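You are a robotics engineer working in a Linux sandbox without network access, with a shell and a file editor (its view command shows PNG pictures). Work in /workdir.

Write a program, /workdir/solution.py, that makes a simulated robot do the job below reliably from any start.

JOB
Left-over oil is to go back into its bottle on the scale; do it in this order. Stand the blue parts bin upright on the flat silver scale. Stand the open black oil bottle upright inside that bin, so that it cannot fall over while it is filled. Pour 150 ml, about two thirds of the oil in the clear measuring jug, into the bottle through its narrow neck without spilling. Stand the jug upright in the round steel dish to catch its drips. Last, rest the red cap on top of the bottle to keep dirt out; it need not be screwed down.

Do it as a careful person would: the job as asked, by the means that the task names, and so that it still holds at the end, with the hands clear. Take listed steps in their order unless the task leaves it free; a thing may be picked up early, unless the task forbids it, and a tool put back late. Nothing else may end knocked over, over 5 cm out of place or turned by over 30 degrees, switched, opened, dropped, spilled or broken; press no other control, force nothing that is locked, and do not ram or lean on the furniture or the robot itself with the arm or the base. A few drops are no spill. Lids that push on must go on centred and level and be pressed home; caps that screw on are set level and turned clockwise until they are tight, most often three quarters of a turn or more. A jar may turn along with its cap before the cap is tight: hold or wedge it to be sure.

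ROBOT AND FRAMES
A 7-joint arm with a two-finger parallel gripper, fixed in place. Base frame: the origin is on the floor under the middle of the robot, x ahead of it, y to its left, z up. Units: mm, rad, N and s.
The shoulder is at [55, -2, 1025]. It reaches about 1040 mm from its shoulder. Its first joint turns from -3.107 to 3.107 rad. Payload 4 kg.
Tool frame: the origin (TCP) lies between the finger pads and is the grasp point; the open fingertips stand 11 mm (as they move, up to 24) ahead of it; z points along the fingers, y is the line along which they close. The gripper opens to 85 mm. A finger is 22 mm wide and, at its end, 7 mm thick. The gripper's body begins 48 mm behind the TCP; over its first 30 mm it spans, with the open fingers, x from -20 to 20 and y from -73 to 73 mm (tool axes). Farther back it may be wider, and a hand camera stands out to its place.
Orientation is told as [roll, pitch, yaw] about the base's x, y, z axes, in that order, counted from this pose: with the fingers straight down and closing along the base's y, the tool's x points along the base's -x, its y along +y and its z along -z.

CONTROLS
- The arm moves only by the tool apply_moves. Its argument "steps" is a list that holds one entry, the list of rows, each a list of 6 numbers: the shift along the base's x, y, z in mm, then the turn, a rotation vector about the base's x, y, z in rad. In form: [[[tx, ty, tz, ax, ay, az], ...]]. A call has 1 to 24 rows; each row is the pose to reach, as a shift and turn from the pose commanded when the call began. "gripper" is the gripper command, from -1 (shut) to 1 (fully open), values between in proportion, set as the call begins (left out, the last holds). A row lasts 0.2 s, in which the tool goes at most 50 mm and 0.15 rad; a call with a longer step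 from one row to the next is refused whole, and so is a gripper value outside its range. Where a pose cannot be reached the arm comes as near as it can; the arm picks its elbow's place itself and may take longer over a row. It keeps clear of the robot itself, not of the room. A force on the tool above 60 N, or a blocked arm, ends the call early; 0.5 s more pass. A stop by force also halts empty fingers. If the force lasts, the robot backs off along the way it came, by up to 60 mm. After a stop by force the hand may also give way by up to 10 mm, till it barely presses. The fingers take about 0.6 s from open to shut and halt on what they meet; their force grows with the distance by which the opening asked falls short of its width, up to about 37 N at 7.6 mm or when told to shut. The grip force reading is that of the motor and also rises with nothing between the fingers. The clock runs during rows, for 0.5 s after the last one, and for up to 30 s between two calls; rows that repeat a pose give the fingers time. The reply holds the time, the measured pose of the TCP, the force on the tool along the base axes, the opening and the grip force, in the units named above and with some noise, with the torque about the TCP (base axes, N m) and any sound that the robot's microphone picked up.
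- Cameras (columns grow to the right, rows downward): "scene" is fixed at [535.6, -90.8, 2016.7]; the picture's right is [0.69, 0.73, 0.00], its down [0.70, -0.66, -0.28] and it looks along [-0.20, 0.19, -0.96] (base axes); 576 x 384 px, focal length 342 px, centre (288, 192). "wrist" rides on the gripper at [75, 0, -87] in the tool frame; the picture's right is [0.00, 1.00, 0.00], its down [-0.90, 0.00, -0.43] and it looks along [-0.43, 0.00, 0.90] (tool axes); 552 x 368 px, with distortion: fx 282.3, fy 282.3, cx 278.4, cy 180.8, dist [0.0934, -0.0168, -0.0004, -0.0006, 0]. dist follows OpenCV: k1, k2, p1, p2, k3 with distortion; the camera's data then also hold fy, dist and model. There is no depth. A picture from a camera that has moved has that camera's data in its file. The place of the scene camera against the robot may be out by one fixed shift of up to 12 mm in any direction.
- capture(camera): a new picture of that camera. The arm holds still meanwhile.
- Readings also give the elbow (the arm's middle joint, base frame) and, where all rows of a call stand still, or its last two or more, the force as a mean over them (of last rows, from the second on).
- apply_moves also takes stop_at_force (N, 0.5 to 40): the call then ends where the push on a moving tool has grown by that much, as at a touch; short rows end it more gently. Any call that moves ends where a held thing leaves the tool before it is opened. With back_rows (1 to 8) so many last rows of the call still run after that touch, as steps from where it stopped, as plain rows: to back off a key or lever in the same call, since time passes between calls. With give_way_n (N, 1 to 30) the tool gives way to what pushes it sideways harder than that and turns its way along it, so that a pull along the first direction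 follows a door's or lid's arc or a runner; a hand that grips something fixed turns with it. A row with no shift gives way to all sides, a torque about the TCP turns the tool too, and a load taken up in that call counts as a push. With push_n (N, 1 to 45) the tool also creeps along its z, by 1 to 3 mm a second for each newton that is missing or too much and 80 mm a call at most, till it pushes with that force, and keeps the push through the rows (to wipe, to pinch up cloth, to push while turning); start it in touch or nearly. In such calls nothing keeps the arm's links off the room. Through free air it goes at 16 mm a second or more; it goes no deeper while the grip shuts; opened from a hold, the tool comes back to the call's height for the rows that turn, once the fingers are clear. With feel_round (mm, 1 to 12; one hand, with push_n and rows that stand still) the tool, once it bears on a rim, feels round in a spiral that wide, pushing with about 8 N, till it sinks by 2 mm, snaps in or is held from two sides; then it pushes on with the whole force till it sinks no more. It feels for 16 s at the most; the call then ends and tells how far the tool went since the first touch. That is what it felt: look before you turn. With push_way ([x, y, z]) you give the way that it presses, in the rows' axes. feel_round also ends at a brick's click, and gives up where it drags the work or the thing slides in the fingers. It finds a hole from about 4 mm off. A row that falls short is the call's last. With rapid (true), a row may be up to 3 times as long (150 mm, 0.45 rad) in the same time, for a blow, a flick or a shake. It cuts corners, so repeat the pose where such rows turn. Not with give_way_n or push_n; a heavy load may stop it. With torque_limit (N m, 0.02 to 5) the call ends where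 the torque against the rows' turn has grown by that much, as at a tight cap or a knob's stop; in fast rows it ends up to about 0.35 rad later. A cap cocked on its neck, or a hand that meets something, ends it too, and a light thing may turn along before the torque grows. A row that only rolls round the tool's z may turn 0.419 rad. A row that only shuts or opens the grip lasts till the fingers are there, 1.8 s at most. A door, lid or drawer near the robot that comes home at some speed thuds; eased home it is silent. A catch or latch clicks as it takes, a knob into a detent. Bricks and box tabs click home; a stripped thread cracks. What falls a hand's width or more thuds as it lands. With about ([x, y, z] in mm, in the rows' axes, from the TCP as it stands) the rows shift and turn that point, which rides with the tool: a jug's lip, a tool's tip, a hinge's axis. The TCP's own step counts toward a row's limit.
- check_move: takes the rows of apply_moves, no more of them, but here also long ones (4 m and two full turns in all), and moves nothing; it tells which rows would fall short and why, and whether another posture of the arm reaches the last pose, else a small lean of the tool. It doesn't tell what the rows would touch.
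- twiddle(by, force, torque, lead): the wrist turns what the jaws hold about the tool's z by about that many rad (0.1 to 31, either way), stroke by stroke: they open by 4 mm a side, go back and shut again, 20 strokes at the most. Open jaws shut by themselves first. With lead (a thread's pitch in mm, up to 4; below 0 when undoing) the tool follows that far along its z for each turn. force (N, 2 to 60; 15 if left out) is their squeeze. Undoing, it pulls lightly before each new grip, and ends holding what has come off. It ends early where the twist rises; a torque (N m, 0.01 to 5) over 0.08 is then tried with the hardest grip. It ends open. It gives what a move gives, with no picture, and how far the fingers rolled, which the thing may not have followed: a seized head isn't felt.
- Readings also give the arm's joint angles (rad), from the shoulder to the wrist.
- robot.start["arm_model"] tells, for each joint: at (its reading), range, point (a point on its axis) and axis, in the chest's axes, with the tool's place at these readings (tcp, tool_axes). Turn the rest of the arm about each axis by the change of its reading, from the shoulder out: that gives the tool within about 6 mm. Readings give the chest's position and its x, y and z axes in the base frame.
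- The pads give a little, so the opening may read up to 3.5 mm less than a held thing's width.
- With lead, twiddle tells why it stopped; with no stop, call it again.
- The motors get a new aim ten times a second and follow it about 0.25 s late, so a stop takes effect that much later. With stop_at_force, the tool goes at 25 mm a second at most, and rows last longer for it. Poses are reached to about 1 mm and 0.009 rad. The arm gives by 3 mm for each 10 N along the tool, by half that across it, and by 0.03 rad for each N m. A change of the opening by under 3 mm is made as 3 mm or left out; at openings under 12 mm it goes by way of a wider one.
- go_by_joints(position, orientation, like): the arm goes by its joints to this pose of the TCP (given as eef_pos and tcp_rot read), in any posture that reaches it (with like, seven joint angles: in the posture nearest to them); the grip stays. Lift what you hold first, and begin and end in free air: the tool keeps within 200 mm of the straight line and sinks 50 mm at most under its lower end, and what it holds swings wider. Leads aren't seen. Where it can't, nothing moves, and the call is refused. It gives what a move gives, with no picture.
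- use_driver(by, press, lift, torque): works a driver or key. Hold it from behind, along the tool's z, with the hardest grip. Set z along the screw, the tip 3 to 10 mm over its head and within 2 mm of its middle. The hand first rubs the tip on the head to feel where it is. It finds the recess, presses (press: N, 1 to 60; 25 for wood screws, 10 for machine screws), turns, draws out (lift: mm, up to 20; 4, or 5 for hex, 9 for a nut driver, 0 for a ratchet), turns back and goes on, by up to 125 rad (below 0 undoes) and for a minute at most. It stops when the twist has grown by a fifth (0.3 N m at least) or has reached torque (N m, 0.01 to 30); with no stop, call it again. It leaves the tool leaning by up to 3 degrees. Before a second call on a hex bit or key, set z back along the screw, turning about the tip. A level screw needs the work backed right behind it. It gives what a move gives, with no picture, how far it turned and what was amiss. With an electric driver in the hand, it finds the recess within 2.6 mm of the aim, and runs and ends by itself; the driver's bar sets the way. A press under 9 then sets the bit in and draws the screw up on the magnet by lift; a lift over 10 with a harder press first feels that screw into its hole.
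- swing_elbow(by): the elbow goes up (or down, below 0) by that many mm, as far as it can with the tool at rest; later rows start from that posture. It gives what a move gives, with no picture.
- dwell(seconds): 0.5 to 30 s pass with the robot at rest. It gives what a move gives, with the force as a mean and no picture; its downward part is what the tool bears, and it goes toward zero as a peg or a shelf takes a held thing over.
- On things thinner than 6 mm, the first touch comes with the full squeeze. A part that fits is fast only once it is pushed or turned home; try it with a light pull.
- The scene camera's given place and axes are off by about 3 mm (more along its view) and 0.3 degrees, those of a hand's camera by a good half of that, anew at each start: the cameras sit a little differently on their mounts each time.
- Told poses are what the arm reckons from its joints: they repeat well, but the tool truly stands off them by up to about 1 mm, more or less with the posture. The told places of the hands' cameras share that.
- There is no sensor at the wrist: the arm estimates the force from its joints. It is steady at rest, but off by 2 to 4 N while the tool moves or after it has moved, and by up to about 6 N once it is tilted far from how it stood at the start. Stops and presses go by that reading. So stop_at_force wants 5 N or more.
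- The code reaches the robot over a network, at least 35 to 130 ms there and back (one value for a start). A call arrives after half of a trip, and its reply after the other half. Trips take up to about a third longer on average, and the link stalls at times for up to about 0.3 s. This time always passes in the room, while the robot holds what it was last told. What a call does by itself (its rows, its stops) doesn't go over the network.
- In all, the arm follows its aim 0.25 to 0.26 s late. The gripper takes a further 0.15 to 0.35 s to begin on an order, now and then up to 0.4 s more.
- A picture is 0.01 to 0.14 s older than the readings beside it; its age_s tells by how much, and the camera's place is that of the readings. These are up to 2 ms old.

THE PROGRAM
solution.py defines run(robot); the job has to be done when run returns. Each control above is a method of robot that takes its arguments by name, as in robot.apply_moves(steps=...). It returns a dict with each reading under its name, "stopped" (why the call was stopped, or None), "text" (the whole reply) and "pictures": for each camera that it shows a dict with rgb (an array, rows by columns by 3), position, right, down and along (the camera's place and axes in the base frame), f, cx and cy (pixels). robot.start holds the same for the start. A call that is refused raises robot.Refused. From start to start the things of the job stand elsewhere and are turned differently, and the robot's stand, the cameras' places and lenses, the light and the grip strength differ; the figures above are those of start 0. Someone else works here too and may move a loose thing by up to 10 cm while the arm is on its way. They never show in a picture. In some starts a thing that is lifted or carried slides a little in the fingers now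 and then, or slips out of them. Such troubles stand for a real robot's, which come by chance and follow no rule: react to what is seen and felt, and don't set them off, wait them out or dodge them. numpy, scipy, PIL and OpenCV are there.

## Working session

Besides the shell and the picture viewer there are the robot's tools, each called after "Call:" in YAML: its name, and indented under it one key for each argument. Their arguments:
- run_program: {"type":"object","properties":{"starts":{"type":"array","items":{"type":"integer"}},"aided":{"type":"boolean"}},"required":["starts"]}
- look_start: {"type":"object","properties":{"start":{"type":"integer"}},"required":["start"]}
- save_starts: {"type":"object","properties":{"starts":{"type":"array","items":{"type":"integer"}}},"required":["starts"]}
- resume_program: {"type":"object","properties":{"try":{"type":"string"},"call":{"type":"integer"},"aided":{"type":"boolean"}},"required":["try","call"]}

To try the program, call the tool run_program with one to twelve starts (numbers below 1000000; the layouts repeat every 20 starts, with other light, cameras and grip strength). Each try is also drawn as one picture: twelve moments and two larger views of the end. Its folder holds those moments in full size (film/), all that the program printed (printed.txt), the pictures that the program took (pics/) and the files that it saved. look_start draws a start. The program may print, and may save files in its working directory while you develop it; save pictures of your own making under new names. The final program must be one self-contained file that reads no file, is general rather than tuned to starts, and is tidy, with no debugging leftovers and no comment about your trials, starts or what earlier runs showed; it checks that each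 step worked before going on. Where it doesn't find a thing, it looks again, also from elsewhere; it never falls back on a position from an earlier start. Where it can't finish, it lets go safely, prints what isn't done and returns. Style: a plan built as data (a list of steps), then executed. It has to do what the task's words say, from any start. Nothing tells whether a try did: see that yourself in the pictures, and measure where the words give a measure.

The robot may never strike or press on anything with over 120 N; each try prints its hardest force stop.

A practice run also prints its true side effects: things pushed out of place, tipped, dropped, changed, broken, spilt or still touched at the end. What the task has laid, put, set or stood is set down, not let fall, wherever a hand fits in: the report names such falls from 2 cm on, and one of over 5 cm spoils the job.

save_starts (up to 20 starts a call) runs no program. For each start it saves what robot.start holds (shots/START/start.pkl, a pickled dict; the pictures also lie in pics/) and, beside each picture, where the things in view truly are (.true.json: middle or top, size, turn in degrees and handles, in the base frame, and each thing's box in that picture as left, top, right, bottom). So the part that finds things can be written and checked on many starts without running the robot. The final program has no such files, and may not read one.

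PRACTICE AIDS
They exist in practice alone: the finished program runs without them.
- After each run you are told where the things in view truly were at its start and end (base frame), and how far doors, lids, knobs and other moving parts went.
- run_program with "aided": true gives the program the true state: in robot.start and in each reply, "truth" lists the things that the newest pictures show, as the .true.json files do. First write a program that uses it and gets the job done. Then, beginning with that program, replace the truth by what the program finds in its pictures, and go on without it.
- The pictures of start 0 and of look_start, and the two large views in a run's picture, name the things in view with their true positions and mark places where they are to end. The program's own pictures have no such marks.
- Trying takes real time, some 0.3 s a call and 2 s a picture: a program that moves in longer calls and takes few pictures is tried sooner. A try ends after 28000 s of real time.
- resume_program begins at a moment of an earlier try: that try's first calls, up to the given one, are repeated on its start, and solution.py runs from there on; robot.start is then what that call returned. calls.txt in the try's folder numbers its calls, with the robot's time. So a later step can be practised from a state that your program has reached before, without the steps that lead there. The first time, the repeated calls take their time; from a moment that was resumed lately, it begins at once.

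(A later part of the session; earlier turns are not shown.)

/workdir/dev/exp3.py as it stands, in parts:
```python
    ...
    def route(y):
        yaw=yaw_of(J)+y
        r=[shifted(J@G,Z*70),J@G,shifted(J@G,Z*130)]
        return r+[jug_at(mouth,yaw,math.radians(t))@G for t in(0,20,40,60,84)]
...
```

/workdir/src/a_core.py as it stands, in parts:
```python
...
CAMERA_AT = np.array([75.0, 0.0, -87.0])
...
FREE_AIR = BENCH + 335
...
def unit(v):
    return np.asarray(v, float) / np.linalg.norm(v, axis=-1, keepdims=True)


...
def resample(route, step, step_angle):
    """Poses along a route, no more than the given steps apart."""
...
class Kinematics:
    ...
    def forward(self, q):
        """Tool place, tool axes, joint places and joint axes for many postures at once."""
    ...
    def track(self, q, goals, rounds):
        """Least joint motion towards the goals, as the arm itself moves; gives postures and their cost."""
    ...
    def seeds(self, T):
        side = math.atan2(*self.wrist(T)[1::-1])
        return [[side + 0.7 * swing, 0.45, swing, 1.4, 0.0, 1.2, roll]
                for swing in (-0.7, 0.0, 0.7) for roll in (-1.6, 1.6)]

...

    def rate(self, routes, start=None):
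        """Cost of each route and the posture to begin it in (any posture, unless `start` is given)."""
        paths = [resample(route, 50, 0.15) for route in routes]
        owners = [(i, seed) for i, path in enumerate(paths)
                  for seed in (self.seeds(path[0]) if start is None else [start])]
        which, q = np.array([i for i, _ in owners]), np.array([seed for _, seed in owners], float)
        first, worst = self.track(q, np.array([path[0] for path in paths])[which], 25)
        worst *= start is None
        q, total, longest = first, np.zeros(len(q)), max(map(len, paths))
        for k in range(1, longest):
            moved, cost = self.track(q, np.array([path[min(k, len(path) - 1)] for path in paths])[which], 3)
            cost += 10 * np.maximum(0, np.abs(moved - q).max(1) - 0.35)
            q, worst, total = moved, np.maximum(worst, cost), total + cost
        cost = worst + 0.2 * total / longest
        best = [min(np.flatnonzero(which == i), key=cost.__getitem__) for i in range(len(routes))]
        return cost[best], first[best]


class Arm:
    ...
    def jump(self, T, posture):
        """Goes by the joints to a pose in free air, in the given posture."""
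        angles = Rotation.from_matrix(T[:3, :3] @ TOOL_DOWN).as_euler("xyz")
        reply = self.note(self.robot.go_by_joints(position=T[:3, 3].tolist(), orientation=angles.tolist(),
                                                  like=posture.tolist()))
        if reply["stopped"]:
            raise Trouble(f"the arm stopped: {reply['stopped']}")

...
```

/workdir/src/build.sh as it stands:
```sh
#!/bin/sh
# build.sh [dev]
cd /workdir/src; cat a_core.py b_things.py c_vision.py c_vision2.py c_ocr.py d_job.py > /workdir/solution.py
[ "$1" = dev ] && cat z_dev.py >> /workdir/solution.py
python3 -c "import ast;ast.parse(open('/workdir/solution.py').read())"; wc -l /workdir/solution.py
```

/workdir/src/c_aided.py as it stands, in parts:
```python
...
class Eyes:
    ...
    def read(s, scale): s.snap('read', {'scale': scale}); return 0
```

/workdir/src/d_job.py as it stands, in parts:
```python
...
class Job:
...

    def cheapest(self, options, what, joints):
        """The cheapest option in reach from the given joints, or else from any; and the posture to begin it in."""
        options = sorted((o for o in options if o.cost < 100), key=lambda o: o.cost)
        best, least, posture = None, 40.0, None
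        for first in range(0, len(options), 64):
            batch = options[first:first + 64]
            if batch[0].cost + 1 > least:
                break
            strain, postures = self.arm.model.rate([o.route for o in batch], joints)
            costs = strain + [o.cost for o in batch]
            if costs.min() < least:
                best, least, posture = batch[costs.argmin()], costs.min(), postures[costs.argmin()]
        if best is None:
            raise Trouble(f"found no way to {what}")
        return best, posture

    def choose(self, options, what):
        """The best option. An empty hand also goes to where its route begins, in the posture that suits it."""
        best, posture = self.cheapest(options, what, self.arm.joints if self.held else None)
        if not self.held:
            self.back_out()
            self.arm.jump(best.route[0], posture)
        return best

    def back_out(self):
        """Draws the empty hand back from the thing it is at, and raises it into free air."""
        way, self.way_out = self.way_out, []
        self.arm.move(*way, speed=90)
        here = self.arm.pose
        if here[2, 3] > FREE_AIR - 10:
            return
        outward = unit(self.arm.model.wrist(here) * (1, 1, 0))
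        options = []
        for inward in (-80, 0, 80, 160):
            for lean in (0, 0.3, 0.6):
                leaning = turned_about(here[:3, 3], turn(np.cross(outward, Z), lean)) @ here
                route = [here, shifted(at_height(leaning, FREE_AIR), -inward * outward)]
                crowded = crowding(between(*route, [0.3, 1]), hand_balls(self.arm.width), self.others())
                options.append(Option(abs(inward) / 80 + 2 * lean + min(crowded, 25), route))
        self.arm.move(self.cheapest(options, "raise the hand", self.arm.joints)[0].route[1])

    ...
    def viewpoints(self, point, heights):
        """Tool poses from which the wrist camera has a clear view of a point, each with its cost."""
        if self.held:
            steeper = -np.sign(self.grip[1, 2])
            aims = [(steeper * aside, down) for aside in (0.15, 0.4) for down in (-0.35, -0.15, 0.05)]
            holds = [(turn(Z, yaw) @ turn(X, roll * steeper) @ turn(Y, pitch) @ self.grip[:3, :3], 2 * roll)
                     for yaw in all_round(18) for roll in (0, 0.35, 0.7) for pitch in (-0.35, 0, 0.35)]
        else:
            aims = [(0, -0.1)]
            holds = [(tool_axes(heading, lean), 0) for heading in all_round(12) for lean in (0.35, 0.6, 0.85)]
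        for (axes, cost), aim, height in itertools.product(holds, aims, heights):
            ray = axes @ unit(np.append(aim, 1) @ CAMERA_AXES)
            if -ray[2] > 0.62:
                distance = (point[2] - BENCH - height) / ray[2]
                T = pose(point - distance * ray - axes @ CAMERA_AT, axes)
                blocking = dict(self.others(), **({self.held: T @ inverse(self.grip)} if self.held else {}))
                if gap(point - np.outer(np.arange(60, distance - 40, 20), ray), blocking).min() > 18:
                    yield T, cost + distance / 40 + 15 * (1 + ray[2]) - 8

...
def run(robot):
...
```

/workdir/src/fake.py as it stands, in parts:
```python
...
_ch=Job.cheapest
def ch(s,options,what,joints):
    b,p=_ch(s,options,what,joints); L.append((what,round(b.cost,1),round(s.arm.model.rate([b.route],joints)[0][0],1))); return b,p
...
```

```bash
cd /workdir/src && cat fake.py z_dev.py vh.py ev_scene.py ev_wrist.py; grep -n "def weigh" -A28 old/d_job.py; grep -n "def view" -A40 old/d_job.py
```

```text
# kinematic stand-in for the robot, to try the planner offline
import sys, pickle, json, time, math, numpy as np, os
os.chdir('/tmp')
exec(''.join(open('/workdir/src/'+f).read() for f in ('a_core.py','b_things.py','c_vision.py','c_vision2.py','c_ocr.py','d_job.py')))
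exec(open('/workdir/src/z_dev.py').read().split('class Dev')[0])
class Fake:
    class Refused(Exception): pass
    def __init__(s,n,move=None):
        s.start=pickle.load(open(f'/workdir/shots/{n}/start.pkl','rb')); s.T=true_poses(json.load(open(f'/workdir/shots/{n}/pics/000_scene.true.json'))['things'])
        if move: move(s.T)
        s.K=Kinematics(s.start); s.q=np.array([s.start['joint angles']]); s.w=85; s.t=0; s.worst=0; s.room=1e3; s.swing=0
    def cur(s): at,R,_,_=s.K.forward(s.q); return pose(at[0],R[0])
    def rep(s,stopped=None):
        T=s.cur(); return {'eef_pos':T[:3,3].tolist(),'tcp_rot':Rotation.from_matrix(T[:3,:3]@TOOL_DOWN).as_euler('xyz').tolist(),'joint angles':s.q[0].tolist(),'width':s.w,'stopped':stopped}
    def apply_moves(s,steps,gripper=None,stop_at_force=None):
        A=s.cur(); s.t+=.5+.2*len(steps[0]); prev=np.zeros(6); assert len(steps[0])<=24
        if gripper is not None: s.w=(gripper+1)*42.5
        for r in steps[0]:
            r=np.array(r); assert np.linalg.norm((r-prev)[:3])<=50 and np.linalg.norm(Rotation.from_matrix(turn(r[3:],1)@turn(prev[3:],1).T).as_rotvec())<=.15,(r,prev); prev=r
            s.q,c=s.K.track(s.q,pose(A[:3,3]+r[:3],turn(r[3:],1)@A[:3,:3])[None],4); s.worst=max(s.worst,c[0])
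            if stop_at_force==6 and r[2]<-29: return s.rep('touch')
        return s.rep()
    def go_by_joints(s,position,orientation,like):
        q=s.q+np.linspace(0,1,30)[:,None]*(np.array(like)-s.q); at,R,pts,_=s.K.forward(q); b=hand_balls(s.w)
        P=np.einsum('pij,bj->pbi',R,b[:,:3])+at[:,None]; s.room=min(s.room,(gap(P,{k:v for k,v in J[0].things.items()})-b[:,3]).min()); s.swing+=np.abs(q[-1]-q[0]).max()
        s.q=np.array([like]); s.t+=7; return s.rep()
    def dwell(s,seconds): s.t+=seconds; return s.rep()
J=[None]; L=[]
Job.holding=lambda s:True
Job.wrist_picture=Job.scene_picture=lambda s:None
def _sv(s): J[0]=s; s.things.update(s.arm.robot.T)
Job.survey=_sv; Job.has_moved=lambda s,n:False; Job.check_target=lambda s,n:None
best_fit=lambda p,n,near: Fit(1,near)
grams_shown=lambda p,S: 881+(0 if J[0].tilt is None else round(205-np.interp(J[0].tilt,TILTS,OIL_HELD)))
_ch=Job.cheapest
def ch(s,options,what,joints):
    b,p=_ch(s,options,what,joints); L.append((what,round(b.cost,1),round(s.arm.model.rate([b.route],joints)[0][0],1))); return b,p
Job.cheapest=ch
if __name__=='__main__':
  for n in map(int,sys.argv[1:]):
    L.clear(); f=Fake(n); t=time.time(); run(f)
    print(n,'sim',round(f.t),'cpu',round(time.time()-t),'worst',round(f.worst,1),'room',round(f.room),'swing',round(f.swing),' '.join(f"{a[0].replace('the ','').replace('look at ','L.')}:{a[1]}+{a[2]}" for a in L if a[1]+a[2]>4),flush=True)


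# ======== development only
import pickle, time as _time
np.set_printoptions(suppress=True, linewidth=200)
NAMES = {'bin': 'parts bin', 'bottle': 'motor oil bottle', 'jug': 'measuring jug', 'cap': 'lid', 'scale': 'kitchen scale', 'dish': 'steel parts dish'}
def log(*a):
    with open('log.txt', 'a') as f: print(*a, file=f)
def true_poses(truth):
    raw = {t['name']: t for t in truth or []}; out = {}
    for k, n in NAMES.items():
        if n in raw:
            t = raw[n]; T = standing(t['centre'][0], t['centre'][1], t['foot_top_z'][0], math.radians(t['yaw']))
            out[k] = T @ pose((-14, 0, 0)) if k == 'jug' else T
    if 'scale' not in out and 'kitchen scale pan' in raw:
        t = raw['kitchen scale pan']; out['scale'] = standing(*t['top'][:2], 860, math.radians(t['yaw'])) @ pose((0, -18, 0))
    if 'dish' not in out and 'dish' in raw: out['dish'] = standing(*raw['dish']['top'][:2], 860, 0)
    return out
class Dev: n = 0; T = {}; job = None; label = 'x'; raw = {}; touched = set(); clock = 0
def _wrap(cls, name, before=None, after=None):
    f = getattr(cls, name)
    def g(s, *a, **k):
        if before: before(s, *a)
        r = f(s, *a, **k)
        if after: after(s, r, *a)
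        return r
    setattr(cls, name, g)
def _capture(s, camera):
    rep = s.robot.capture(camera=camera); Dev.n += 1; j = Dev.job; now = true_poses(rep.get('truth')); Dev.raw = {t['name']: t for t in rep.get('truth') or []}
    if j.held: Dev.touched.add(j.held)
    for k, T in now.items():
        if k in Dev.T and k not in Dev.touched and level_distance(T, Dev.T[k]) > 5: log('MOVED', Dev.n, Dev.label, k, (T - Dev.T[k])[:3, 3].round(0), round(math.degrees(yaw_of(T) - yaw_of(Dev.T[k]))), 'tcp', s.pose[:3, 3].round(0), 'at', T[:3, 3].round(0), 't', rep.get('clock'))
    Dev.T.update(now)
    pickle.dump(dict(pic=rep['pictures'][camera], pose=s.pose, joints=s.joints, width=s.width, truth=rep.get('truth'), all=dict(Dev.T), scene=dict(j.things), held=j.held, grip=j.grip), open(f'p{Dev.n:02d}_{Dev.label}{"_s" if camera == "scene" else ""}.pkl', 'wb'))
    return rep['pictures'][camera]
Arm.capture = _capture
def _err(name, T):
    if name not in Dev.T: return ''
    G = Dev.T[name]; p = LOOKS[name].period or 1e-9
    return f"{(T - G)[:3, 3].round(1)} {math.degrees((yaw_of(T) - yaw_of(G) + p / 2) % p - p / 2):.1f}"
def _label(l): Dev.label = l
def _init(s, r, robot): Dev.job = s; Dev.T = true_poses(robot.start.get('truth'))
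_wrap(Job, '__init__', after=_init)
_wrap(Job, 'survey', lambda s: _label('survey'))
_wrap(Job, 'look_down', lambda s, n, *a: _label('find_' + n), lambda s, r, n, *a: log('look', Dev.n, n, r, Dev.m, _err(n, s.things[n])))
_wrap(Job, 'pinpoint', after=lambda s, r, n: log('pinpoint', n, _err(n, s.things[n])))
_wrap(Job, 'has_moved', lambda s, n: _label('near_' + n), lambda s, r, n: log('near', Dev.n, n, r, Dev.m))
_wrap(Job, 'weigh', lambda s: _label('read'), lambda s, r: log('weigh', r, s.tilt and round(math.degrees(s.tilt), 1)))
_wrap(Job, 'lower', after=lambda s, r, *a: log('touch', s.held, round(r, 1)))
_wrap(Job, 'recover', lambda s: log('RECOVER', s.held, s.arm.width, s.arm.pose[:3, 3].round(0)))
_best_fit, _reading = best_fit, grams_shown
def best_fit(p, n, near): r = _best_fit(p, n, near); Dev.m = round(float(r.match), 2); return r
def grams_shown(p, S):
    r = max(reading(p, S, d, b) for d in (3, 4) for b in (2, 3.5, 5)); log('ocr', Dev.n, round(float(r[0]), 2), round(float(r[1]), 2), r[2]); return _reading(p, S)
def _hover(s, name):
    if not Dev.raw: return
    _label('hover_' + name); s.arm.capture('wrist'); s.arm.capture('scene')
_wrap(Job, 'check_target', _hover)
def _pouring(s, seconds):
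    if not Dev.raw: return
    _label('pour'); s.capture('scene'); j = Dev.job; t = Dev.raw.get(NAMES['jug'])
    if t: log('pouring', (placed(inverse(j.carried()), t['centre']) - [14, 0, 72.5]).round(1), t['tilt'], round(math.degrees(j.tilt), 1))
_wrap(Arm, 'wait', after=lambda s, r, sec: _pouring(s, sec))
# vision harness
import sys, glob, pickle, json, time
exec(''.join(open('/workdir/src/'+f).read() for f in ('a_core.py','b_things.py','c_aided.py')))
exec(open('/workdir/src/c_vision.py').read())
try: exec(open('/workdir/src/c_vision2.py').read())
except FileNotFoundError: pass
exec(open('/workdir/src/c_ocr.py').read())
log=lambda *a:None
def load(f): return pickle.load(open(f,'rb'))
def tile(ims,cols):
    h=max(i.shape[0] for i in ims); w=max(i.shape[1] for i in ims); rows=(len(ims)+cols-1)//cols
    M=np.zeros((rows*h,cols*w,3),np.uint8)
    for k,i in enumerate(ims): M[k//cols*h:k//cols*h+i.shape[0],k%cols*w:k%cols*w+i.shape[1]]=i
    return M
def overlay(P,name,T,size=460,label='',T2=None):
    S=strokes_of(name,T,P); px=np.vstack([P.normals(T,s)[0] for s in S]); px=np.clip(px,0,np.array(P.rgb.shape[1::-1]))
    c=(px.min(0)+px.max(0))/2; k=size/((px.max(0)-px.min(0)).max()*1.12+12)
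    M=np.array([[k,0,size/2-k*c[0]],[0,k,size/2-k*c[1]]])
    im=np.clip(cv2.warpAffine((P.rgb*(0.6+0.4*P.open[...,None]))[:,:,::-1],M,(size,size),flags=cv2.INTER_CUBIC),0,255).astype(np.uint8).copy()
    for TT,col in((T,(0,255,0)),(T2,(255,0,255))):
      if TT is not None:
        for s in strokes_of(name,TT,P):
            p,n=P.normals(TT,s); p=p*k+M[:,2]
            for a,b in zip(p,n):
                if abs(a).max()<5000: cv2.circle(im,tuple(np.round(a*8).astype(int).tolist()),8,col,-1,cv2.LINE_AA,3)
    cv2.putText(im,label,(3,12),0,0.42,(0,255,255),1); return im
exec(open('/workdir/src/vh.py').read())
def err(name,T,G):
    p=LOOKS[name].period or 1e-9; dy=(yaw_of(T)-yaw_of(G)+p/2)%p-p/2
    return np.linalg.norm(T[:2,3]-G[:2,3]),math.degrees(dy)
items=[]
for n in range(20):
    st=load(f'/workdir/shots/{n}/start.pkl'); items.append((f's{n}',st['pictures']['scene'],np.array(st['joint angles']),true_poses(json.load(open(f'/workdir/shots/{n}/pics/000_scene.true.json'))['things'])))
K=Kinematics(st)
for f in sorted(glob.glob('/workdir/runs/0[2-9]*/p01_scene.pkl')):
    d=load(f); items.append((f.split('/')[3][-7:],d['pic'],d['joints'],d['all']))
if __name__=='__main__':
  for lab,pic,q,tr in items[int(sys.argv[1])::2]:
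    P=Picture(pic,arm_blocks(K,q)); t=time.time(); out=lab.ljust(8)
    for name in LOOKS:
        F=sightings(P,name,np.append(K.shoulder[:2],BENCH),950,12 if name in('bottle','dish') else 5)
        good=[(s,T) for s,T in F if err(name,T,tr[name])[0]<30]; bad=[s for s,T in F if err(name,T,tr[name])[0]>=30]
        out+=f" {name[:3]} "+(f"{good[0][0]:.2f}/{max(bad,default=0):.2f} {err(name,good[0][1],tr[name])[0]:2.0f} {err(name,good[0][1],tr[name])[1]:4.0f}" if good else f"MISS/{max(bad,default=0):.2f}        ")+('!' if good and max(bad,default=0)>good[0][0] else '|')
    print(out,round(time.time()-t,1),flush=True)
exec(open('/workdir/src/vh.py').read())
def err(name,T,G):
    p=LOOKS[name].period or 1e-9; dy=(yaw_of(T)-yaw_of(G)+p/2)%p-p/2
    return (T[:2,3]-G[:2,3]),math.degrees(dy)
fs=sorted(glob.glob('/workdir/runs/0[2-9]*/p*find_*.pkl')+glob.glob('/workdir/runs/016*/p*find_*.pkl'))
names=sys.argv[1].split(',')
rng=np.random.default_rng(0); ims=[]
for name in names:
  for f in fs:
    if not f.endswith(f'find_{name}.pkl'): continue
    d=load(f); G=d['all'][name]
    P=Picture(d['pic'],finger_blocks(d['pose'],d['width'])); t=time.time()
    F=sightings(P,name,G[:3,3]+np.append(rng.uniform(-60,60,2),0),130,4)
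    F.append(locate(P,name,G@standing(*rng.uniform(-8,8,2),0,rng.uniform(-.15,.15)),18,0.24)); loc=F[-1]; F=sorted(F[:-1],key=lambda p:-p[0])
    good=[(s,T) for s,T in F if np.linalg.norm(err(name,T,G)[0])<20]; bad=[s for s,T in F if np.linalg.norm(err(name,T,G)[0])>=20]
    lab=f.split('/')[3][-7:]+' '+f.split('/')[4][:3]
    print(name,lab,(f"{good[0][0]:.2f}/{max(bad,default=0):.2f} {err(name,good[0][1],G)[0].round(1)} {err(name,good[0][1],G)[1]:4.0f}" if good else f"MISS/{max(bad,default=0):.2f}"),f'   local {loc[0]:.2f} {err(name,loc[1],G)[0].round(1)} {err(name,loc[1],G)[1]:4.1f}',round(time.time()-t,1),flush=True)
261:    def weigh(self):
262-        shun = []
263-        for _ in range(4):
264-            way = self.view(placed(self.things["scale"], DISPLAY), "the display", range(220, 470, 40), shun)
265-            grams = self.eyes.read(self.things["scale"])
266-            shun.append(placed(self.arm.pose, CAMERA_AT))
267-            self.arm.move(*way)
268-            if grams is not None:
269-                return grams
270-        raise Trouble("could not read the scale")
271-
272-    def pour_portion(self, tilt):
273-        best = self.choose(self.pours("jug", self.grip, self.arm.pose), "pour")
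274-        self.arm.move(*best.route[1:3], speed=130)
275-        self.check_grip()
276-        self.measure_grip()
277-        mouth = placed(self.things["bottle"], MOUTH)
278-
279-        def sweep(begin, end, rate):
280-            tilts = np.linspace(begin, end, math.ceil(abs(end - begin) / rate / 0.2) + 1)
281-            self.arm.follow([pouring_pose(mouth, best.choice, t) @ self.grip for t in tilts])
282-
283-        brink = DRY_TILT if self.tilt is None else self.tilt - 0.06
284-        sweep(0, brink, 0.28)
285-        sweep(brink, tilt, 0.025)
286-        self.arm.wait(6)
287-        self.eyes.grip_on('jug', self.grip, self.scene())
288-        self.tilt = tilt
289-        sweep(tilt, 0, 0.3)
81:    def view(self, point, what, heights, shun=()):
82-        """Brings the wrist camera to where it sees a point, away from the places in `shun`; gives the way back."""
83-        things, options = self.others(), []
84-        if self.held:
85-            balls, spots = self.load(self.held, self.grip), [(-a * np.sign(-self.grip[1, 2]), b) for a in (0.15, 0.4) for b in (-0.35, -0.15, 0.05)]
86-            steeper = -np.sign(self.grip[1, 2])
87-            holds = [turn(Z, yaw) @ turn(X, roll) @ turn(Y, pitch) @ self.grip[:3, :3]
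88-                     for yaw in all_round(18) for roll in (0, 0.35 * steeper, 0.7 * steeper) for pitch in (-0.35, 0, 0.35)]
89-        else:
90-            balls, spots = hand_balls(85), [(0, -0.1)]
91-            holds = [tool_axes(heading, lean) for heading in all_round(12) for lean in (0.35, 0.6, 0.85)]
92-        for axes in holds:
93-            for spot in spots:
94-                ray = axes @ unit(np.append(spot, 1) @ CAMERA_AXES)
95-                if -ray[2] < 0.62:
96-                    continue
97-                for height in heights:
98-                    distance = (point[2] - BENCH - height) / ray[2]
99-                    eye = point - distance * ray
100-                    T = pose(eye - axes @ CAMERA_AT, axes)
101-                    sight = point - np.outer(np.arange(60, distance - 40, 20), ray)
102-                    blocking = dict(things, **({self.held: T @ inverse(self.grip)} if self.held else {}))
103-                    if gap(sight, blocking).min() < 18 or min(placed(T, balls[:, :3])[:, 2]) < BENCH + 50:
104-                        continue
105-                    cost = distance / 40 + 15 * (1 + ray[2])
106-                    cost += sum(10 * max(0, 1 - np.linalg.norm(eye - other) / 150) for other in shun)
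107-                    if self.held:
108-                        over = at_height(T, max(T[2, 3], self.arm.pose[2, 3]))
109-                        route = [self.arm.pose, at_height(self.arm.pose, over[2, 3]), over, T]
110-                        cost += apart(self.arm.pose, T)[1]
111-                    else:
112-                        route = [self.arm.model.perch(T), T]
113-                    options.append(Option(cost - 8, route))
114-        options = sorted(options, key=lambda o: o.cost)[:900]
115-        for option in options:
116-            option.cost += crowding(option.route[1:] if self.held else option.route, balls, things)
117-        route = self.choose(options, f"look at {what}").route
118-        if not self.held and self.arm.width < 80:
119-            self.arm.grip(85)
120-        self.arm.move(*route[1:])
121-        if self.held: log('choose', f"V{placed(inverse(self.things['scale']), placed(self.arm.pose, CAMERA_AT)).round(0)}{(inverse(self.things['scale']) @ self.arm.pose)[:3, 2].round(2)}{self.arm.joints.round(1)}", 0, 0, 0)
```

```bash
cd /workdir/src && export OMP_NUM_THREADS=1 && sed -i 's/aims = \[(steeper \* aside, down)/aims = [(-steeper * aside, down)/' d_job.py && (python3 fake.py 0 1 2 3 5 6 & python3 fake.py 11 12 13 14 15 17 19; wait)
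```

```text
Poured 145 ml by the scale.
All steps are done.
11 sim 418 cpu 13 worst 2.1 room 25 swing 29 take bin:4.8+0.4 carry bin:4.1+0.0 L.cap:6.0+0.0
Poured 145 ml by the scale.
All steps are done.
0 sim 417 cpu 14 worst 5.2 room 30 swing 38 take bin:4.1+0.6 carry bin:4.1+0.1 L.display:3.8+5.4 L.display:3.8+5.4
Poured 145 ml by the scale.
All steps are done.
12 sim 417 cpu 14 worst 3.7 room 2 swing 40 take bin:4.4+1.0 carry bin:4.4+0.1
Poured 145 ml by the scale.
All steps are done.
1 sim 418 cpu 14 worst 1.2 room 48 swing 29 take bin:4.8+0.0 carry bin:4.1+0.0 L.bottle:3.6+0.5 L.bottle:3.6+0.5 L.cap:6.0+0.2
Poured 145 ml by the scale.
All steps are done.
13 sim 418 cpu 13 worst 1.8 room 53 swing 34 take bin:4.1+1.9 carry bin:4.1+0.5 L.cap:2.3+1.8
Poured 145 ml by the scale.
All steps are done.
2 sim 419 cpu 14 worst 4.0 room 51 swing 35 take bin:4.1+0.4 carry bin:4.1+0.1 L.display:6.4+4.1 L.display:6.4+4.2 L.cap:2.3+2.3
Poured 145 ml by the scale.
All steps are done.
14 sim 418 cpu 14 worst 2.2 room 53 swing 29 take bin:3.9+1.4 L.cap:9.2+0.0
Poured 145 ml by the scale.
All steps are done.
3 sim 418 cpu 15 worst 9.2 room 53 swing 45 raise hand:1.0+9.4 take bin:4.1+1.7 carry bin:4.1+0.1 take bottle:1.6+4.4 carry bottle:0.0+4.3 L.display:6.5+9.1 L.display:6.5+7.6
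Poured 145 ml by the scale.
All steps are done.
15 sim 418 cpu 13 worst 1.7 room 40 swing 28 take bin:4.1+0.5 carry bin:4.1+0.0 L.cap:5.2+0.2
Poured 145 ml by the scale.
All steps are done.
5 sim 417 cpu 14 worst 1.9 room 49 swing 29 take bin:4.1+1.5 carry bin:4.1+0.0 L.cap:9.2+0.0
Poured 145 ml by the scale.
All steps are done.
17 sim 417 cpu 14 worst 6.1 room 44 swing 31 take bin:4.9+0.0 carry bin:4.2+0.0 L.cap:9.2+0.0 take cap:1.2+6.1 carry cap:0.0+5.9
Poured 145 ml by the scale.
All steps are done.
6 sim 417 cpu 14 worst 7.3 room 57 swing 30 raise hand:1.0+7.4 take bin:4.1+0.8 carry bin:4.1+0.2 L.cap:5.2+0.1
Poured 145 ml by the scale.
All steps are done.
19 sim 418 cpu 14 worst 1.4 room 28 swing 24 take bin:4.4+1.4 carry bin:4.4+0.0 L.cap:5.2+0.1
```

```bash
cd /workdir/src && export OMP_NUM_THREADS=1 && python3 - <<'E'
s=open('a_core.py').read()
old=s[s.index('    def rate(self, routes, start=None):'):s.index('        q, total, longest =')]
new='''    def swing(self, joints, q):
        """Cost of going by the joints to each posture: for the length of the way, and for dipping towards the things."""
        at, R, points, _ = self.forward((joints + np.linspace(0, 1, 11)[1:-1, None, None] * (q - joints)).reshape(-1, 7))
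        lowest = np.min([at, at + R @ CAMERA_AT - 20, points[:, 5] - 40], 0)[:, 2].reshape(9, -1).min(0)
        return 0.3 * np.abs(q - joints).max(1) + (np.maximum(0, FREE_AIR - 15 - lowest) / 10) ** 2

    def rate(self, routes, joints, any_posture):
        """Cost of each route and the posture to begin it in: the present one, unless any will do."""
        paths = [resample(route, 50, 0.15) for route in routes]
        owners = [(i, seed) for i, path in enumerate(paths) for seed in [joints] + self.seeds(path[0]) * any_posture]
        which, q = np.array([i for i, _ in owners]), np.array([seed for _, seed in owners], float)
        first, worst = self.track(q, np.array([path[0] for path in paths])[which], 25)
        worst *= any_posture
'''
s=s.replace(old,new).replace("cost = worst + 0.2 * total / longest\n","cost = worst + 0.2 * total / longest + any_posture * self.swing(joints, first)\n")
open('a_core.py','w').write(s)
s=open('d_job.py').read()
s=s.replace('''    def cheapest(self, options, what, joints):
        """The cheapest option in reach from the given joints, or else from any; and the posture to begin it in."""''','''    def cheapest(self, options, what, any_posture=False):
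        """The cheapest option in reach, and the posture to begin it in."""''')
s=s.replace("self.arm.model.rate([o.route for o in batch], joints)","self.arm.model.rate([o.route for o in batch], self.arm.joints, any_posture)")
s=s.replace('''        best, posture = self.cheapest(options, what, self.arm.joints if self.held else None)
        if not self.held:
            self.back_out()
            self.arm.jump(best.route[0], posture)
        return best
''','''        if self.held:
            return self.cheapest(options, what)[0]
        self.back_out()
        best, posture = self.cheapest(options, what, any_posture=True)
        self.arm.jump(best.route[0], posture)
        return best
''')
s=s.replace('self.cheapest(options, "raise the hand", self.arm.joints)','self.cheapest(options, "raise the hand")')
open('d_job.py','w').write(s)
s=open('fake.py').read()
s=s.replace("def ch(s,options,what,joints):\n    b,p=_ch(s,options,what,joints)","def ch(s,options,what,any_posture=False):\n    b,p=_ch(s,options,what,any_posture)").replace("rate([b.route],joints)","rate([b.route],s.arm.joints,any_posture)")
s=s.replace("run(f)\n","\n    with contextlib.redirect_stdout(io.StringIO()) as o: run(f)\n    if 'All steps' not in o.getvalue() or 'Could' in o.getvalue(): print(o.getvalue())\n").replace("import sys,","import contextlib, io, sys,")
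open('fake.py','w').write(s)
E
(python3 fake.py 0 1 2 3 5 6 & python3 fake.py 11 12 13 14 15 17 19; wait)
```

```text
11 sim 417 cpu 12 worst 2.3 room 51 swing 24 take bin:4.8+0.4 carry bin:4.1+0.0 L.cap:5.2+3.3
0 sim 417 cpu 13 worst 5.2 room 52 swing 23 take bin:4.1+1.0 carry bin:4.1+0.1 take jug:0.8+9.5 L.display:3.8+5.4 L.display:3.8+5.4 L.cap:2.3+2.6
1 sim 420 cpu 12 worst 22.9 room 64 swing 23 take bin:4.8+0.5 carry bin:4.1+0.0 take bottle:2.5+2.5 L.bottle:3.6+1.0 pour:1.0+22.8 L.bottle:3.6+1.0 L.cap:9.2+0.5
12 sim 417 cpu 13 worst 29.1 room 54 swing 29 take bin:4.4+1.6 carry bin:4.4+0.1 take jug:0.3+34.2 pour:0.3+33.1 L.display:0.7+16.2 pour:0.0+33.6 L.display:0.7+16.1 carry jug:0.1+15.1 raise hand:0.0+4.1 L.bottle:-0.4+4.8 L.cap:2.3+2.2
13 sim 418 cpu 12 worst 1.7 room 54 swing 25 take bin:4.1+2.2 carry bin:4.1+0.3 L.cap:2.3+2.4
2 sim 417 cpu 12 worst 8.6 room 53 swing 26 take bin:4.1+0.8 carry bin:4.1+0.4 take jug:0.0+15.1 pour:0.0+13.3 L.display:1.5+8.6 pour:0.0+13.6 L.display:1.5+8.2 carry jug:0.1+7.1 L.cap:2.3+3.2
14 sim 417 cpu 12 worst 2.2 room 58 swing 23 take bin:4.6+0.8 L.bottle:3.6+2.0 L.bottle:3.6+2.0 L.cap:5.2+0.9
3 sim 418 cpu 12 worst 9.2 room 50 swing 30 raise hand:1.0+9.4 take bin:4.1+2.3 carry bin:4.1+0.1 take jug:1.0+5.4 L.display:6.5+9.1 L.display:6.5+7.6 L.cap:2.3+2.4
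15 sim 415 cpu 12 worst 3.2 room 50 swing 23 take bin:4.1+0.8 carry bin:4.1+0.0 take jug:0.0+4.5 L.cap:5.2+1.0
5 sim 417 cpu 12 worst 1.5 room 55 swing 21 take bin:4.1+1.9 carry bin:4.1+0.0 L.cap:9.2+0.6
17 sim 419 cpu 12 worst 6.1 room 51 swing 22 take bin:4.9+0.4 carry bin:4.2+0.0 L.bottle:3.6+1.7 L.cap:9.2+0.6 take cap:1.2+6.5 carry cap:0.0+5.9
6 sim 417 cpu 11 worst 7.3 room 48 swing 23 raise hand:1.0+7.4 take bin:4.1+1.0 carry bin:4.1+0.0 L.bottle:-0.4+4.7 L.cap:5.2+0.9
19 sim 418 cpu 12 worst 3.0 room 58 swing 22 take bin:4.4+1.7 carry bin:4.4+0.0 take jug:0.5+3.8 L.cap:5.2+1.1
```

```bash
cd /workdir/src && export OMP_NUM_THREADS=1 && python3 - <<'E'
s=open('a_core.py').read()
s=s.replace("""        lowest = np.min([at, at + R @ CAMERA_AT - 20, points[:, 5] - 40], 0)[:, 2].reshape(9, -1).min(0)
        return 0.3 * np.abs(q - joints).max(1) + (np.maximum(0, FREE_AIR - 15 - lowest) / 10) ** 2
""","""        lowest = np.min([at, at + R @ CAMERA_AT - 20, points[:, 5] - 40], 0)[:, 2].reshape(9, -1).min(0)
        return 0.3 * np.abs(q - joints).max(1) + (np.maximum(0, FREE_AIR - 30 - lowest) / 10) ** 2
""")
open('a_core.py','w').write(s)
s=open('fake.py').read()
s=s.replace("s.swing+=np.abs(q[-1]-q[0]).max()","s.swing+=np.abs(q[-1]-q[0]).max(); dip=min(at[0,2],at[-1,2])-at[:,2].min(); off=np.linalg.norm(np.cross(at-at[0],unit(at[-1]-at[0]+1e-6)),axis=1).max()\n        if dip>25 or off>150: L.append((f'JUMP dip{dip:.0f} off{off:.0f} dq{np.abs(q[-1]-q[0]).max():.1f}',5,0))")
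open('fake.py','w').write(s)
E
(python3 fake.py 0 1 2 3 5 6 & python3 fake.py 11 12 13 14 15 17 19; wait)
```

```text
11 sim 417 cpu 12 worst 2.1 room 36 swing 24 take bin:4.8+0.4 carry bin:4.1+0.0 JUMP dip32 off34 dq2.0:5+0 JUMP dip0 off276 dq1.6:5+0 JUMP dip0 off237 dq1.9:5+0 L.cap:6.0+1.4 JUMP dip37 off37 dq2.7:5+0
0 sim 417 cpu 13 worst 5.2 room 52 swing 23 take bin:4.1+1.0 carry bin:4.1+0.1 JUMP dip45 off49 dq1.7:5+0 L.display:3.8+5.4 L.display:3.8+5.4 L.cap:2.3+2.6
12 sim 417 cpu 12 worst 3.7 room 54 swing 28 take bin:4.4+1.6 carry bin:4.4+0.1 JUMP dip26 off26 dq1.3:5+0 JUMP dip29 off30 dq1.7:5+0 L.cap:2.3+2.1
1 sim 420 cpu 13 worst 22.9 room 64 swing 23 take bin:4.8+0.5 carry bin:4.1+0.0 JUMP dip28 off32 dq2.3:5+0 L.bottle:3.6+1.0 JUMP dip0 off191 dq1.5:5+0 pour:1.0+22.8 JUMP dip0 off274 dq1.5:5+0 L.bottle:3.6+1.0 L.cap:9.2+0.5
13 sim 418 cpu 12 worst 1.7 room 54 swing 25 take bin:4.1+2.2 carry bin:4.1+0.3 JUMP dip0 off204 dq3.0:5+0 L.cap:2.3+1.9 JUMP dip26 off26 dq2.7:5+0
2 sim 418 cpu 13 worst 4.0 room 53 swing 26 take bin:4.1+0.8 carry bin:4.1+0.4 take jug:0.8+11.4 JUMP dip63 off66 dq1.6:5+0 L.display:6.4+4.1 L.display:6.4+4.2 L.cap:2.3+3.1
14 sim 417 cpu 13 worst 3.4 room 53 swing 23 take bin:4.6+0.8 L.bottle:3.6+2.0 JUMP dip0 off183 dq1.5:5+0 JUMP dip0 off270 dq1.6:5+0 JUMP dip26 off72 dq1.2:5+0 L.cap:5.2+0.7 JUMP dip26 off26 dq2.3:5+0
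3 sim 418 cpu 13 worst 9.2 room 50 swing 30 raise hand:1.0+9.4 take bin:4.1+2.3 carry bin:4.1+0.1 JUMP dip37 off40 dq1.4:5+0 L.display:6.5+9.1 L.display:6.5+7.6 L.cap:2.3+2.4
15 sim 416 cpu 12 worst 3.2 room 40 swing 23 take bin:4.1+0.8 carry bin:4.1+0.0 JUMP dip35 off72 dq1.6:5+0 JUMP dip31 off42 dq2.7:5+0 L.cap:5.2+0.9
5 sim 417 cpu 13 worst 1.5 room 57 swing 21 take bin:4.1+1.9 carry bin:4.1+0.0 JUMP dip21 off197 dq4.0:5+0 JUMP dip30 off36 dq0.7:5+0 L.cap:9.2+0.6
17 sim 419 cpu 13 worst 6.1 room 44 swing 24 take bin:4.9+0.4 carry bin:4.2+0.0 L.bottle:3.6+1.6 JUMP dip0 off275 dq1.6:5+0 JUMP dip0 off363 dq1.8:5+0 JUMP dip25 off25 dq2.7:5+0 L.cap:6.0+1.7 JUMP dip37 off37 dq2.6:5+0 take cap:1.2+6.8 JUMP dip27 off28 dq2.3:5+0 carry cap:0.0+5.9
6 sim 419 cpu 12 worst 7.3 room 48 swing 23 raise hand:1.0+7.4 JUMP dip27 off29 dq2.4:5+0 take bin:4.1+1.2 JUMP dip27 off28 dq1.2:5+0 carry bin:4.1+0.2 JUMP dip0 off331 dq1.7:5+0 L.cap:5.2+0.8
19 sim 419 cpu 13 worst 3.0 room 51 swing 21 take bin:4.4+1.7 carry bin:4.4+0.0 JUMP dip44 off45 dq1.9:5+0 L.cap:5.2+0.8
```

```bash
cd /workdir/src && ./build.sh dev
```

```text
1391 /workdir/solution.py
```

Call:
run_program:
  starts: [100,101,102,103]
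  aided: true

```text
start 100: the program ran to its end; ended at 476 s after 212 calls; force stops 0; side effects: none; picture: runs/022_start100/film.png
truly, at the start (base frame, mm): parts bin middle [141.0, 453.0, 922.0], turned -45.0 degrees; kitchen scale pan top [310.0, 324.0, 878.0], turned -45.0 degrees; motor oil bottle middle [396.0, 141.0, 971.0], turned -45.0 degrees; tub top [141.0, 453.0, 864.0], turned -45.0 degrees; measuring jug middle [562.0, 46.0, 932.0], turned -45.0 degrees; dish top [686.0, -106.0, 874.0], turned -45.0 degrees; lid middle [516.0, 233.0, 871.0], turned -45.0 degrees; kitchen scale tare button middle [275.0, 211.0, 879.0], slid to -0.0 (shut 0.0, open 2.0); steel parts dish middle [686.0, -106.0, 881.0], turned -45.0 degrees; kitchen scale middle [297.0, 311.0, 869.0], turned -45.0 degrees
truly, at the end (base frame, mm): parts bin middle [313.0, 340.0, 940.0], turned 45.0 degrees; motor oil bottle middle [313.0, 341.0, 993.0], turned -45.0 degrees; measuring jug middle [690.0, -117.0, 946.0], turned -63.0 degrees; lid middle [313.0, 341.0, 1100.0], turned 3.0 degrees; kitchen scale middle [297.0, 311.0, 869.0], turned -45.0 degrees; kitchen scale tare button middle [275.0, 211.0, 879.0], slid to -0.0 (shut 0.0, open 2.0); worn shaft seal middle [517.0, 564.0, 912.0], turned -45.0 degrees; shaft seal box lid middle [626.0, 555.0, 992.0], turned to -0.0 degrees (shut 0.0, open 150.0); pump impeller middle [517.0, 564.0, 904.0], turned -45.0 degrees
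truly, parts that move: kitchen scale tare button slides from 0 (shut) to 2 (open) mm: -0 at the start, -0 to -0 on the way, -0 at the end; shaft seal box lid turns from 0 (shut) to 150 (open) degrees: -0 at the start, -0 to -0 on the way, -0 at the end; repair kit box lid turns from 0 (shut) to 150 (open) degrees: -0 at the start, -0 to -0 on the way, -0 at the end; bearing box lid turns from 0 (shut) to 150 (open) degrees: -0 at the start, -0 to -0 on the way, -0 at the end; front puller jaw turns from -6 (shut) to 28 (open) degrees: -0.3 at the start, -0.3 to -0.3 on the way, -0.3 at the end; upper puller jaw turns from -6 (shut) to 28 (open) degrees: 21 at the start, 21 to 21 on the way, 21 at the end; puller spindle slides from -60 (shut) to 2 (open) mm: 0 at the start, 0 to 0 on the way, 0 at the end; puller screw turns from -14400 (shut) to 480 (open) degrees: -0 at the start, -0 to -0 on the way, -0 at the end
Poured 158 ml by the scale.
All steps are done.

start 101: the program ran to its end; ended at 485 s after 217 calls; force stops 0; side effects: none; picture: runs/022_start101/film.png
truly, at the start (base frame, mm): parts bin middle [177.0, 629.0, 922.0], turned -45.0 degrees; kitchen scale pan top [345.0, 501.0, 878.0], turned -45.0 degrees; motor oil bottle middle [431.0, 318.0, 971.0], turned -45.0 degrees; tub top [177.0, 629.0, 864.0], turned -45.0 degrees; measuring jug middle [597.0, 223.0, 932.0], turned -45.0 degrees; dish top [721.0, 71.0, 874.0], turned -45.0 degrees; lid middle [552.0, 410.0, 871.0], turned -45.0 degrees; steel parts dish middle [721.0, 71.0, 881.0], turned -45.0 degrees
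truly, at the end (base frame, mm): parts bin middle [346.0, 513.0, 940.0], turned -135.0 degrees; motor oil bottle middle [345.0, 516.0, 993.0], turned -46.0 degrees; measuring jug middle [725.0, 60.0, 946.0], turned -77.0 degrees; dish top [721.0, 71.0, 874.0], turned -45.0 degrees; lid middle [345.0, 516.0, 1100.0], turned -46.0 degrees; kitchen scale middle [332.0, 488.0, 869.0], turned -45.0 degrees; kitchen scale tare button middle [310.0, 388.0, 879.0], slid to -0.0 (shut 0.0, open 2.0); worn shaft seal middle [552.0, 741.0, 912.0], turned -45.0 degrees
truly, parts that move: shaft seal box lid turns from 0 (shut) to 150 (open) degrees: -0 at the start, -0 to -0 on the way, -0 at the end; kitchen scale tare button slides from 0 (shut) to 2 (open) mm: -0 at the start, -0 to -0 on the way, -0 at the end; repair kit box lid turns from 0 (shut) to 150 (open) degrees: -0 at the start, -0 to -0 on the way, -0 at the end; bearing box lid turns from 0 (shut) to 150 (open) degrees: -0 at the start, -0 to -0 on the way, -0 at the end; upper puller jaw turns from -6 (shut) to 28 (open) degrees: 21 at the start, 21 to 21 on the way, 21 at the end; front puller jaw turns from -6 (shut) to 28 (open) degrees: -0.3 at the start, -0.3 to -0.3 on the way, -0.3 at the end; puller spindle slides from -60 (shut) to 2 (open) mm: 0 at the start, 0 to 0 on the way, 0 at the end; puller screw turns from -14400 (shut) to 480 (open) degrees: -0 at the start, -0 to -0 on the way, -0 at the end
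Poured 148 ml by the scale.
All steps are done.

start 102: the program ran to its end; ended at 484 s after 213 calls; force stops 0; side effects: none; picture: runs/022_start102/film.png
truly, at the start (base frame, mm): parts bin middle [177.0, 417.0, 922.0], turned -45.0 degrees; kitchen scale pan top [345.0, 288.0, 878.0], turned -45.0 degrees; motor oil bottle middle [431.0, 106.0, 971.0], turned -45.0 degrees; tub top [177.0, 417.0, 864.0], turned -45.0 degrees; measuring jug middle [597.0, 11.0, 932.0], turned -45.0 degrees; dish top [721.0, -141.0, 874.0], turned -45.0 degrees; lid middle [552.0, 198.0, 871.0], turned -45.0 degrees; kitchen scale tare button middle [310.0, 176.0, 879.0], slid to -0.0 (shut 0.0, open 2.0); kitchen scale middle [332.0, 276.0, 869.0], turned -45.0 degrees; steel parts dish middle [721.0, -141.0, 881.0], turned -45.0 degrees
truly, at the end (base frame, mm): parts bin middle [347.0, 304.0, 940.0], turned -135.0 degrees; motor oil bottle middle [347.0, 304.0, 993.0], turned -45.0 degrees; measuring jug middle [737.0, -149.0, 946.0], turned -64.0 degrees; dish top [721.0, -141.0, 874.0], turned -45.0 degrees; lid middle [347.0, 304.0, 1100.0], turned -45.0 degrees; kitchen scale middle [332.0, 276.0, 869.0], turned -45.0 degrees; kitchen scale tare button middle [310.0, 176.0, 879.0], slid to -0.0 (shut 0.0, open 2.0); worn shaft seal middle [552.0, 529.0, 912.0], turned -45.0 degrees; shaft seal box lid middle [661.0, 520.0, 992.0], turned to -0.0 degrees (shut 0.0, open 150.0); pump impeller middle [552.0, 529.0, 904.0], turned -45.0 degrees
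truly, parts that move: kitchen scale tare button slides from 0 (shut) to 2 (open) mm: -0 at the start, -0 to -0 on the way, -0 at the end; shaft seal box lid turns from 0 (shut) to 150 (open) degrees: -0 at the start, -0 to -0 on the way, -0 at the end; bearing box lid turns from 0 (shut) to 150 (open) degrees: -0 at the start, -0 to -0 on the way, -0 at the end; repair kit box lid turns from 0 (shut) to 150 (open) degrees: -0 at the start, -0 to -0 on the way, -0 at the end; front puller jaw turns from -6 (shut) to 28 (open) degrees: -0.3 at the start, -0.3 to -0.3 on the way, -0.3 at the end; upper puller jaw turns from -6 (shut) to 28 (open) degrees: 21 at the start, 21 to 21 on the way, 21 at the end; puller spindle slides from -60 (shut) to 2 (open) mm: 0 at the start, 0 to 0 on the way, 0 at the end; puller screw turns from -14400 (shut) to 480 (open) degrees: -0 at the start, -0 to -0 on the way, -0 at the end
Poured 147 ml by the scale.
All steps are done.

start 103: the program ran to its end; ended at 549 s after 236 calls; force stops 0; side effects: spilled 37 ml or g; something was spilt; picture: runs/022_start103/film.png
truly, at the start (base frame, mm): parts bin middle [106.0, 417.0, 922.0], turned -45.0 degrees; kitchen scale pan top [274.0, 288.0, 878.0], turned -45.0 degrees; motor oil bottle middle [361.0, 106.0, 971.0], turned -45.0 degrees; tub top [106.0, 417.0, 864.0], turned -45.0 degrees; measuring jug middle [527.0, 11.0, 932.0], turned -45.0 degrees; dish top [651.0, -141.0, 874.0], turned -45.0 degrees; lid middle [481.0, 198.0, 871.0], turned -45.0 degrees; kitchen scale tare button middle [240.0, 176.0, 879.0], slid to -0.0 (shut 0.0, open 2.0); steel parts dish middle [651.0, -141.0, 881.0], turned -45.0 degrees; kitchen scale middle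 [262.0, 276.0, 869.0], turned -45.0 degrees
truly, at the end (base frame, mm): parts bin middle [273.0, 306.0, 940.0], turned 45.0 degrees; motor oil bottle middle [272.0, 306.0, 993.0], turned -45.0 degrees; measuring jug middle [666.0, -147.0, 946.0], turned -63.0 degrees; dish top [651.0, -141.0, 874.0], turned -45.0 degrees; lid middle [272.0, 306.0, 1100.0], turned -1.0 degrees; kitchen scale middle [262.0, 276.0, 869.0], turned -45.0 degrees; kitchen scale tare button middle [240.0, 176.0, 879.0], slid to -0.0 (shut 0.0, open 2.0)
truly, parts that move: kitchen scale tare button slides from 0 (shut) to 2 (open) mm: -0 at the start, -0 to -0 on the way, -0 at the end; shaft seal box lid turns from 0 (shut) to 150 (open) degrees: -0 at the start, -0 to -0 on the way, -0 at the end; repair kit box lid turns from 0 (shut) to 150 (open) degrees: -0 at the start, -0 to -0 on the way, -0 at the end; bearing box lid turns from 0 (shut) to 150 (open) degrees: -0 at the start, -0 to -0 on the way, -0 at the end; front puller jaw turns from -6 (shut) to 28 (open) degrees: -0.3 at the start, -0.3 to -0.3 on the way, -0.3 at the end; upper puller jaw turns from -6 (shut) to 28 (open) degrees: 21 at the start, 21 to 21 on the way, 21 at the end; puller spindle slides from -60 (shut) to 2 (open) mm: 0 at the start, 0 to 0 on the way, 0 at the end; puller screw turns from -14400 (shut) to 480 (open) degrees: -0 at the start, -0 to -0 on the way, -0 at the end
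Poured 153 ml by the scale.
All steps are done.
```

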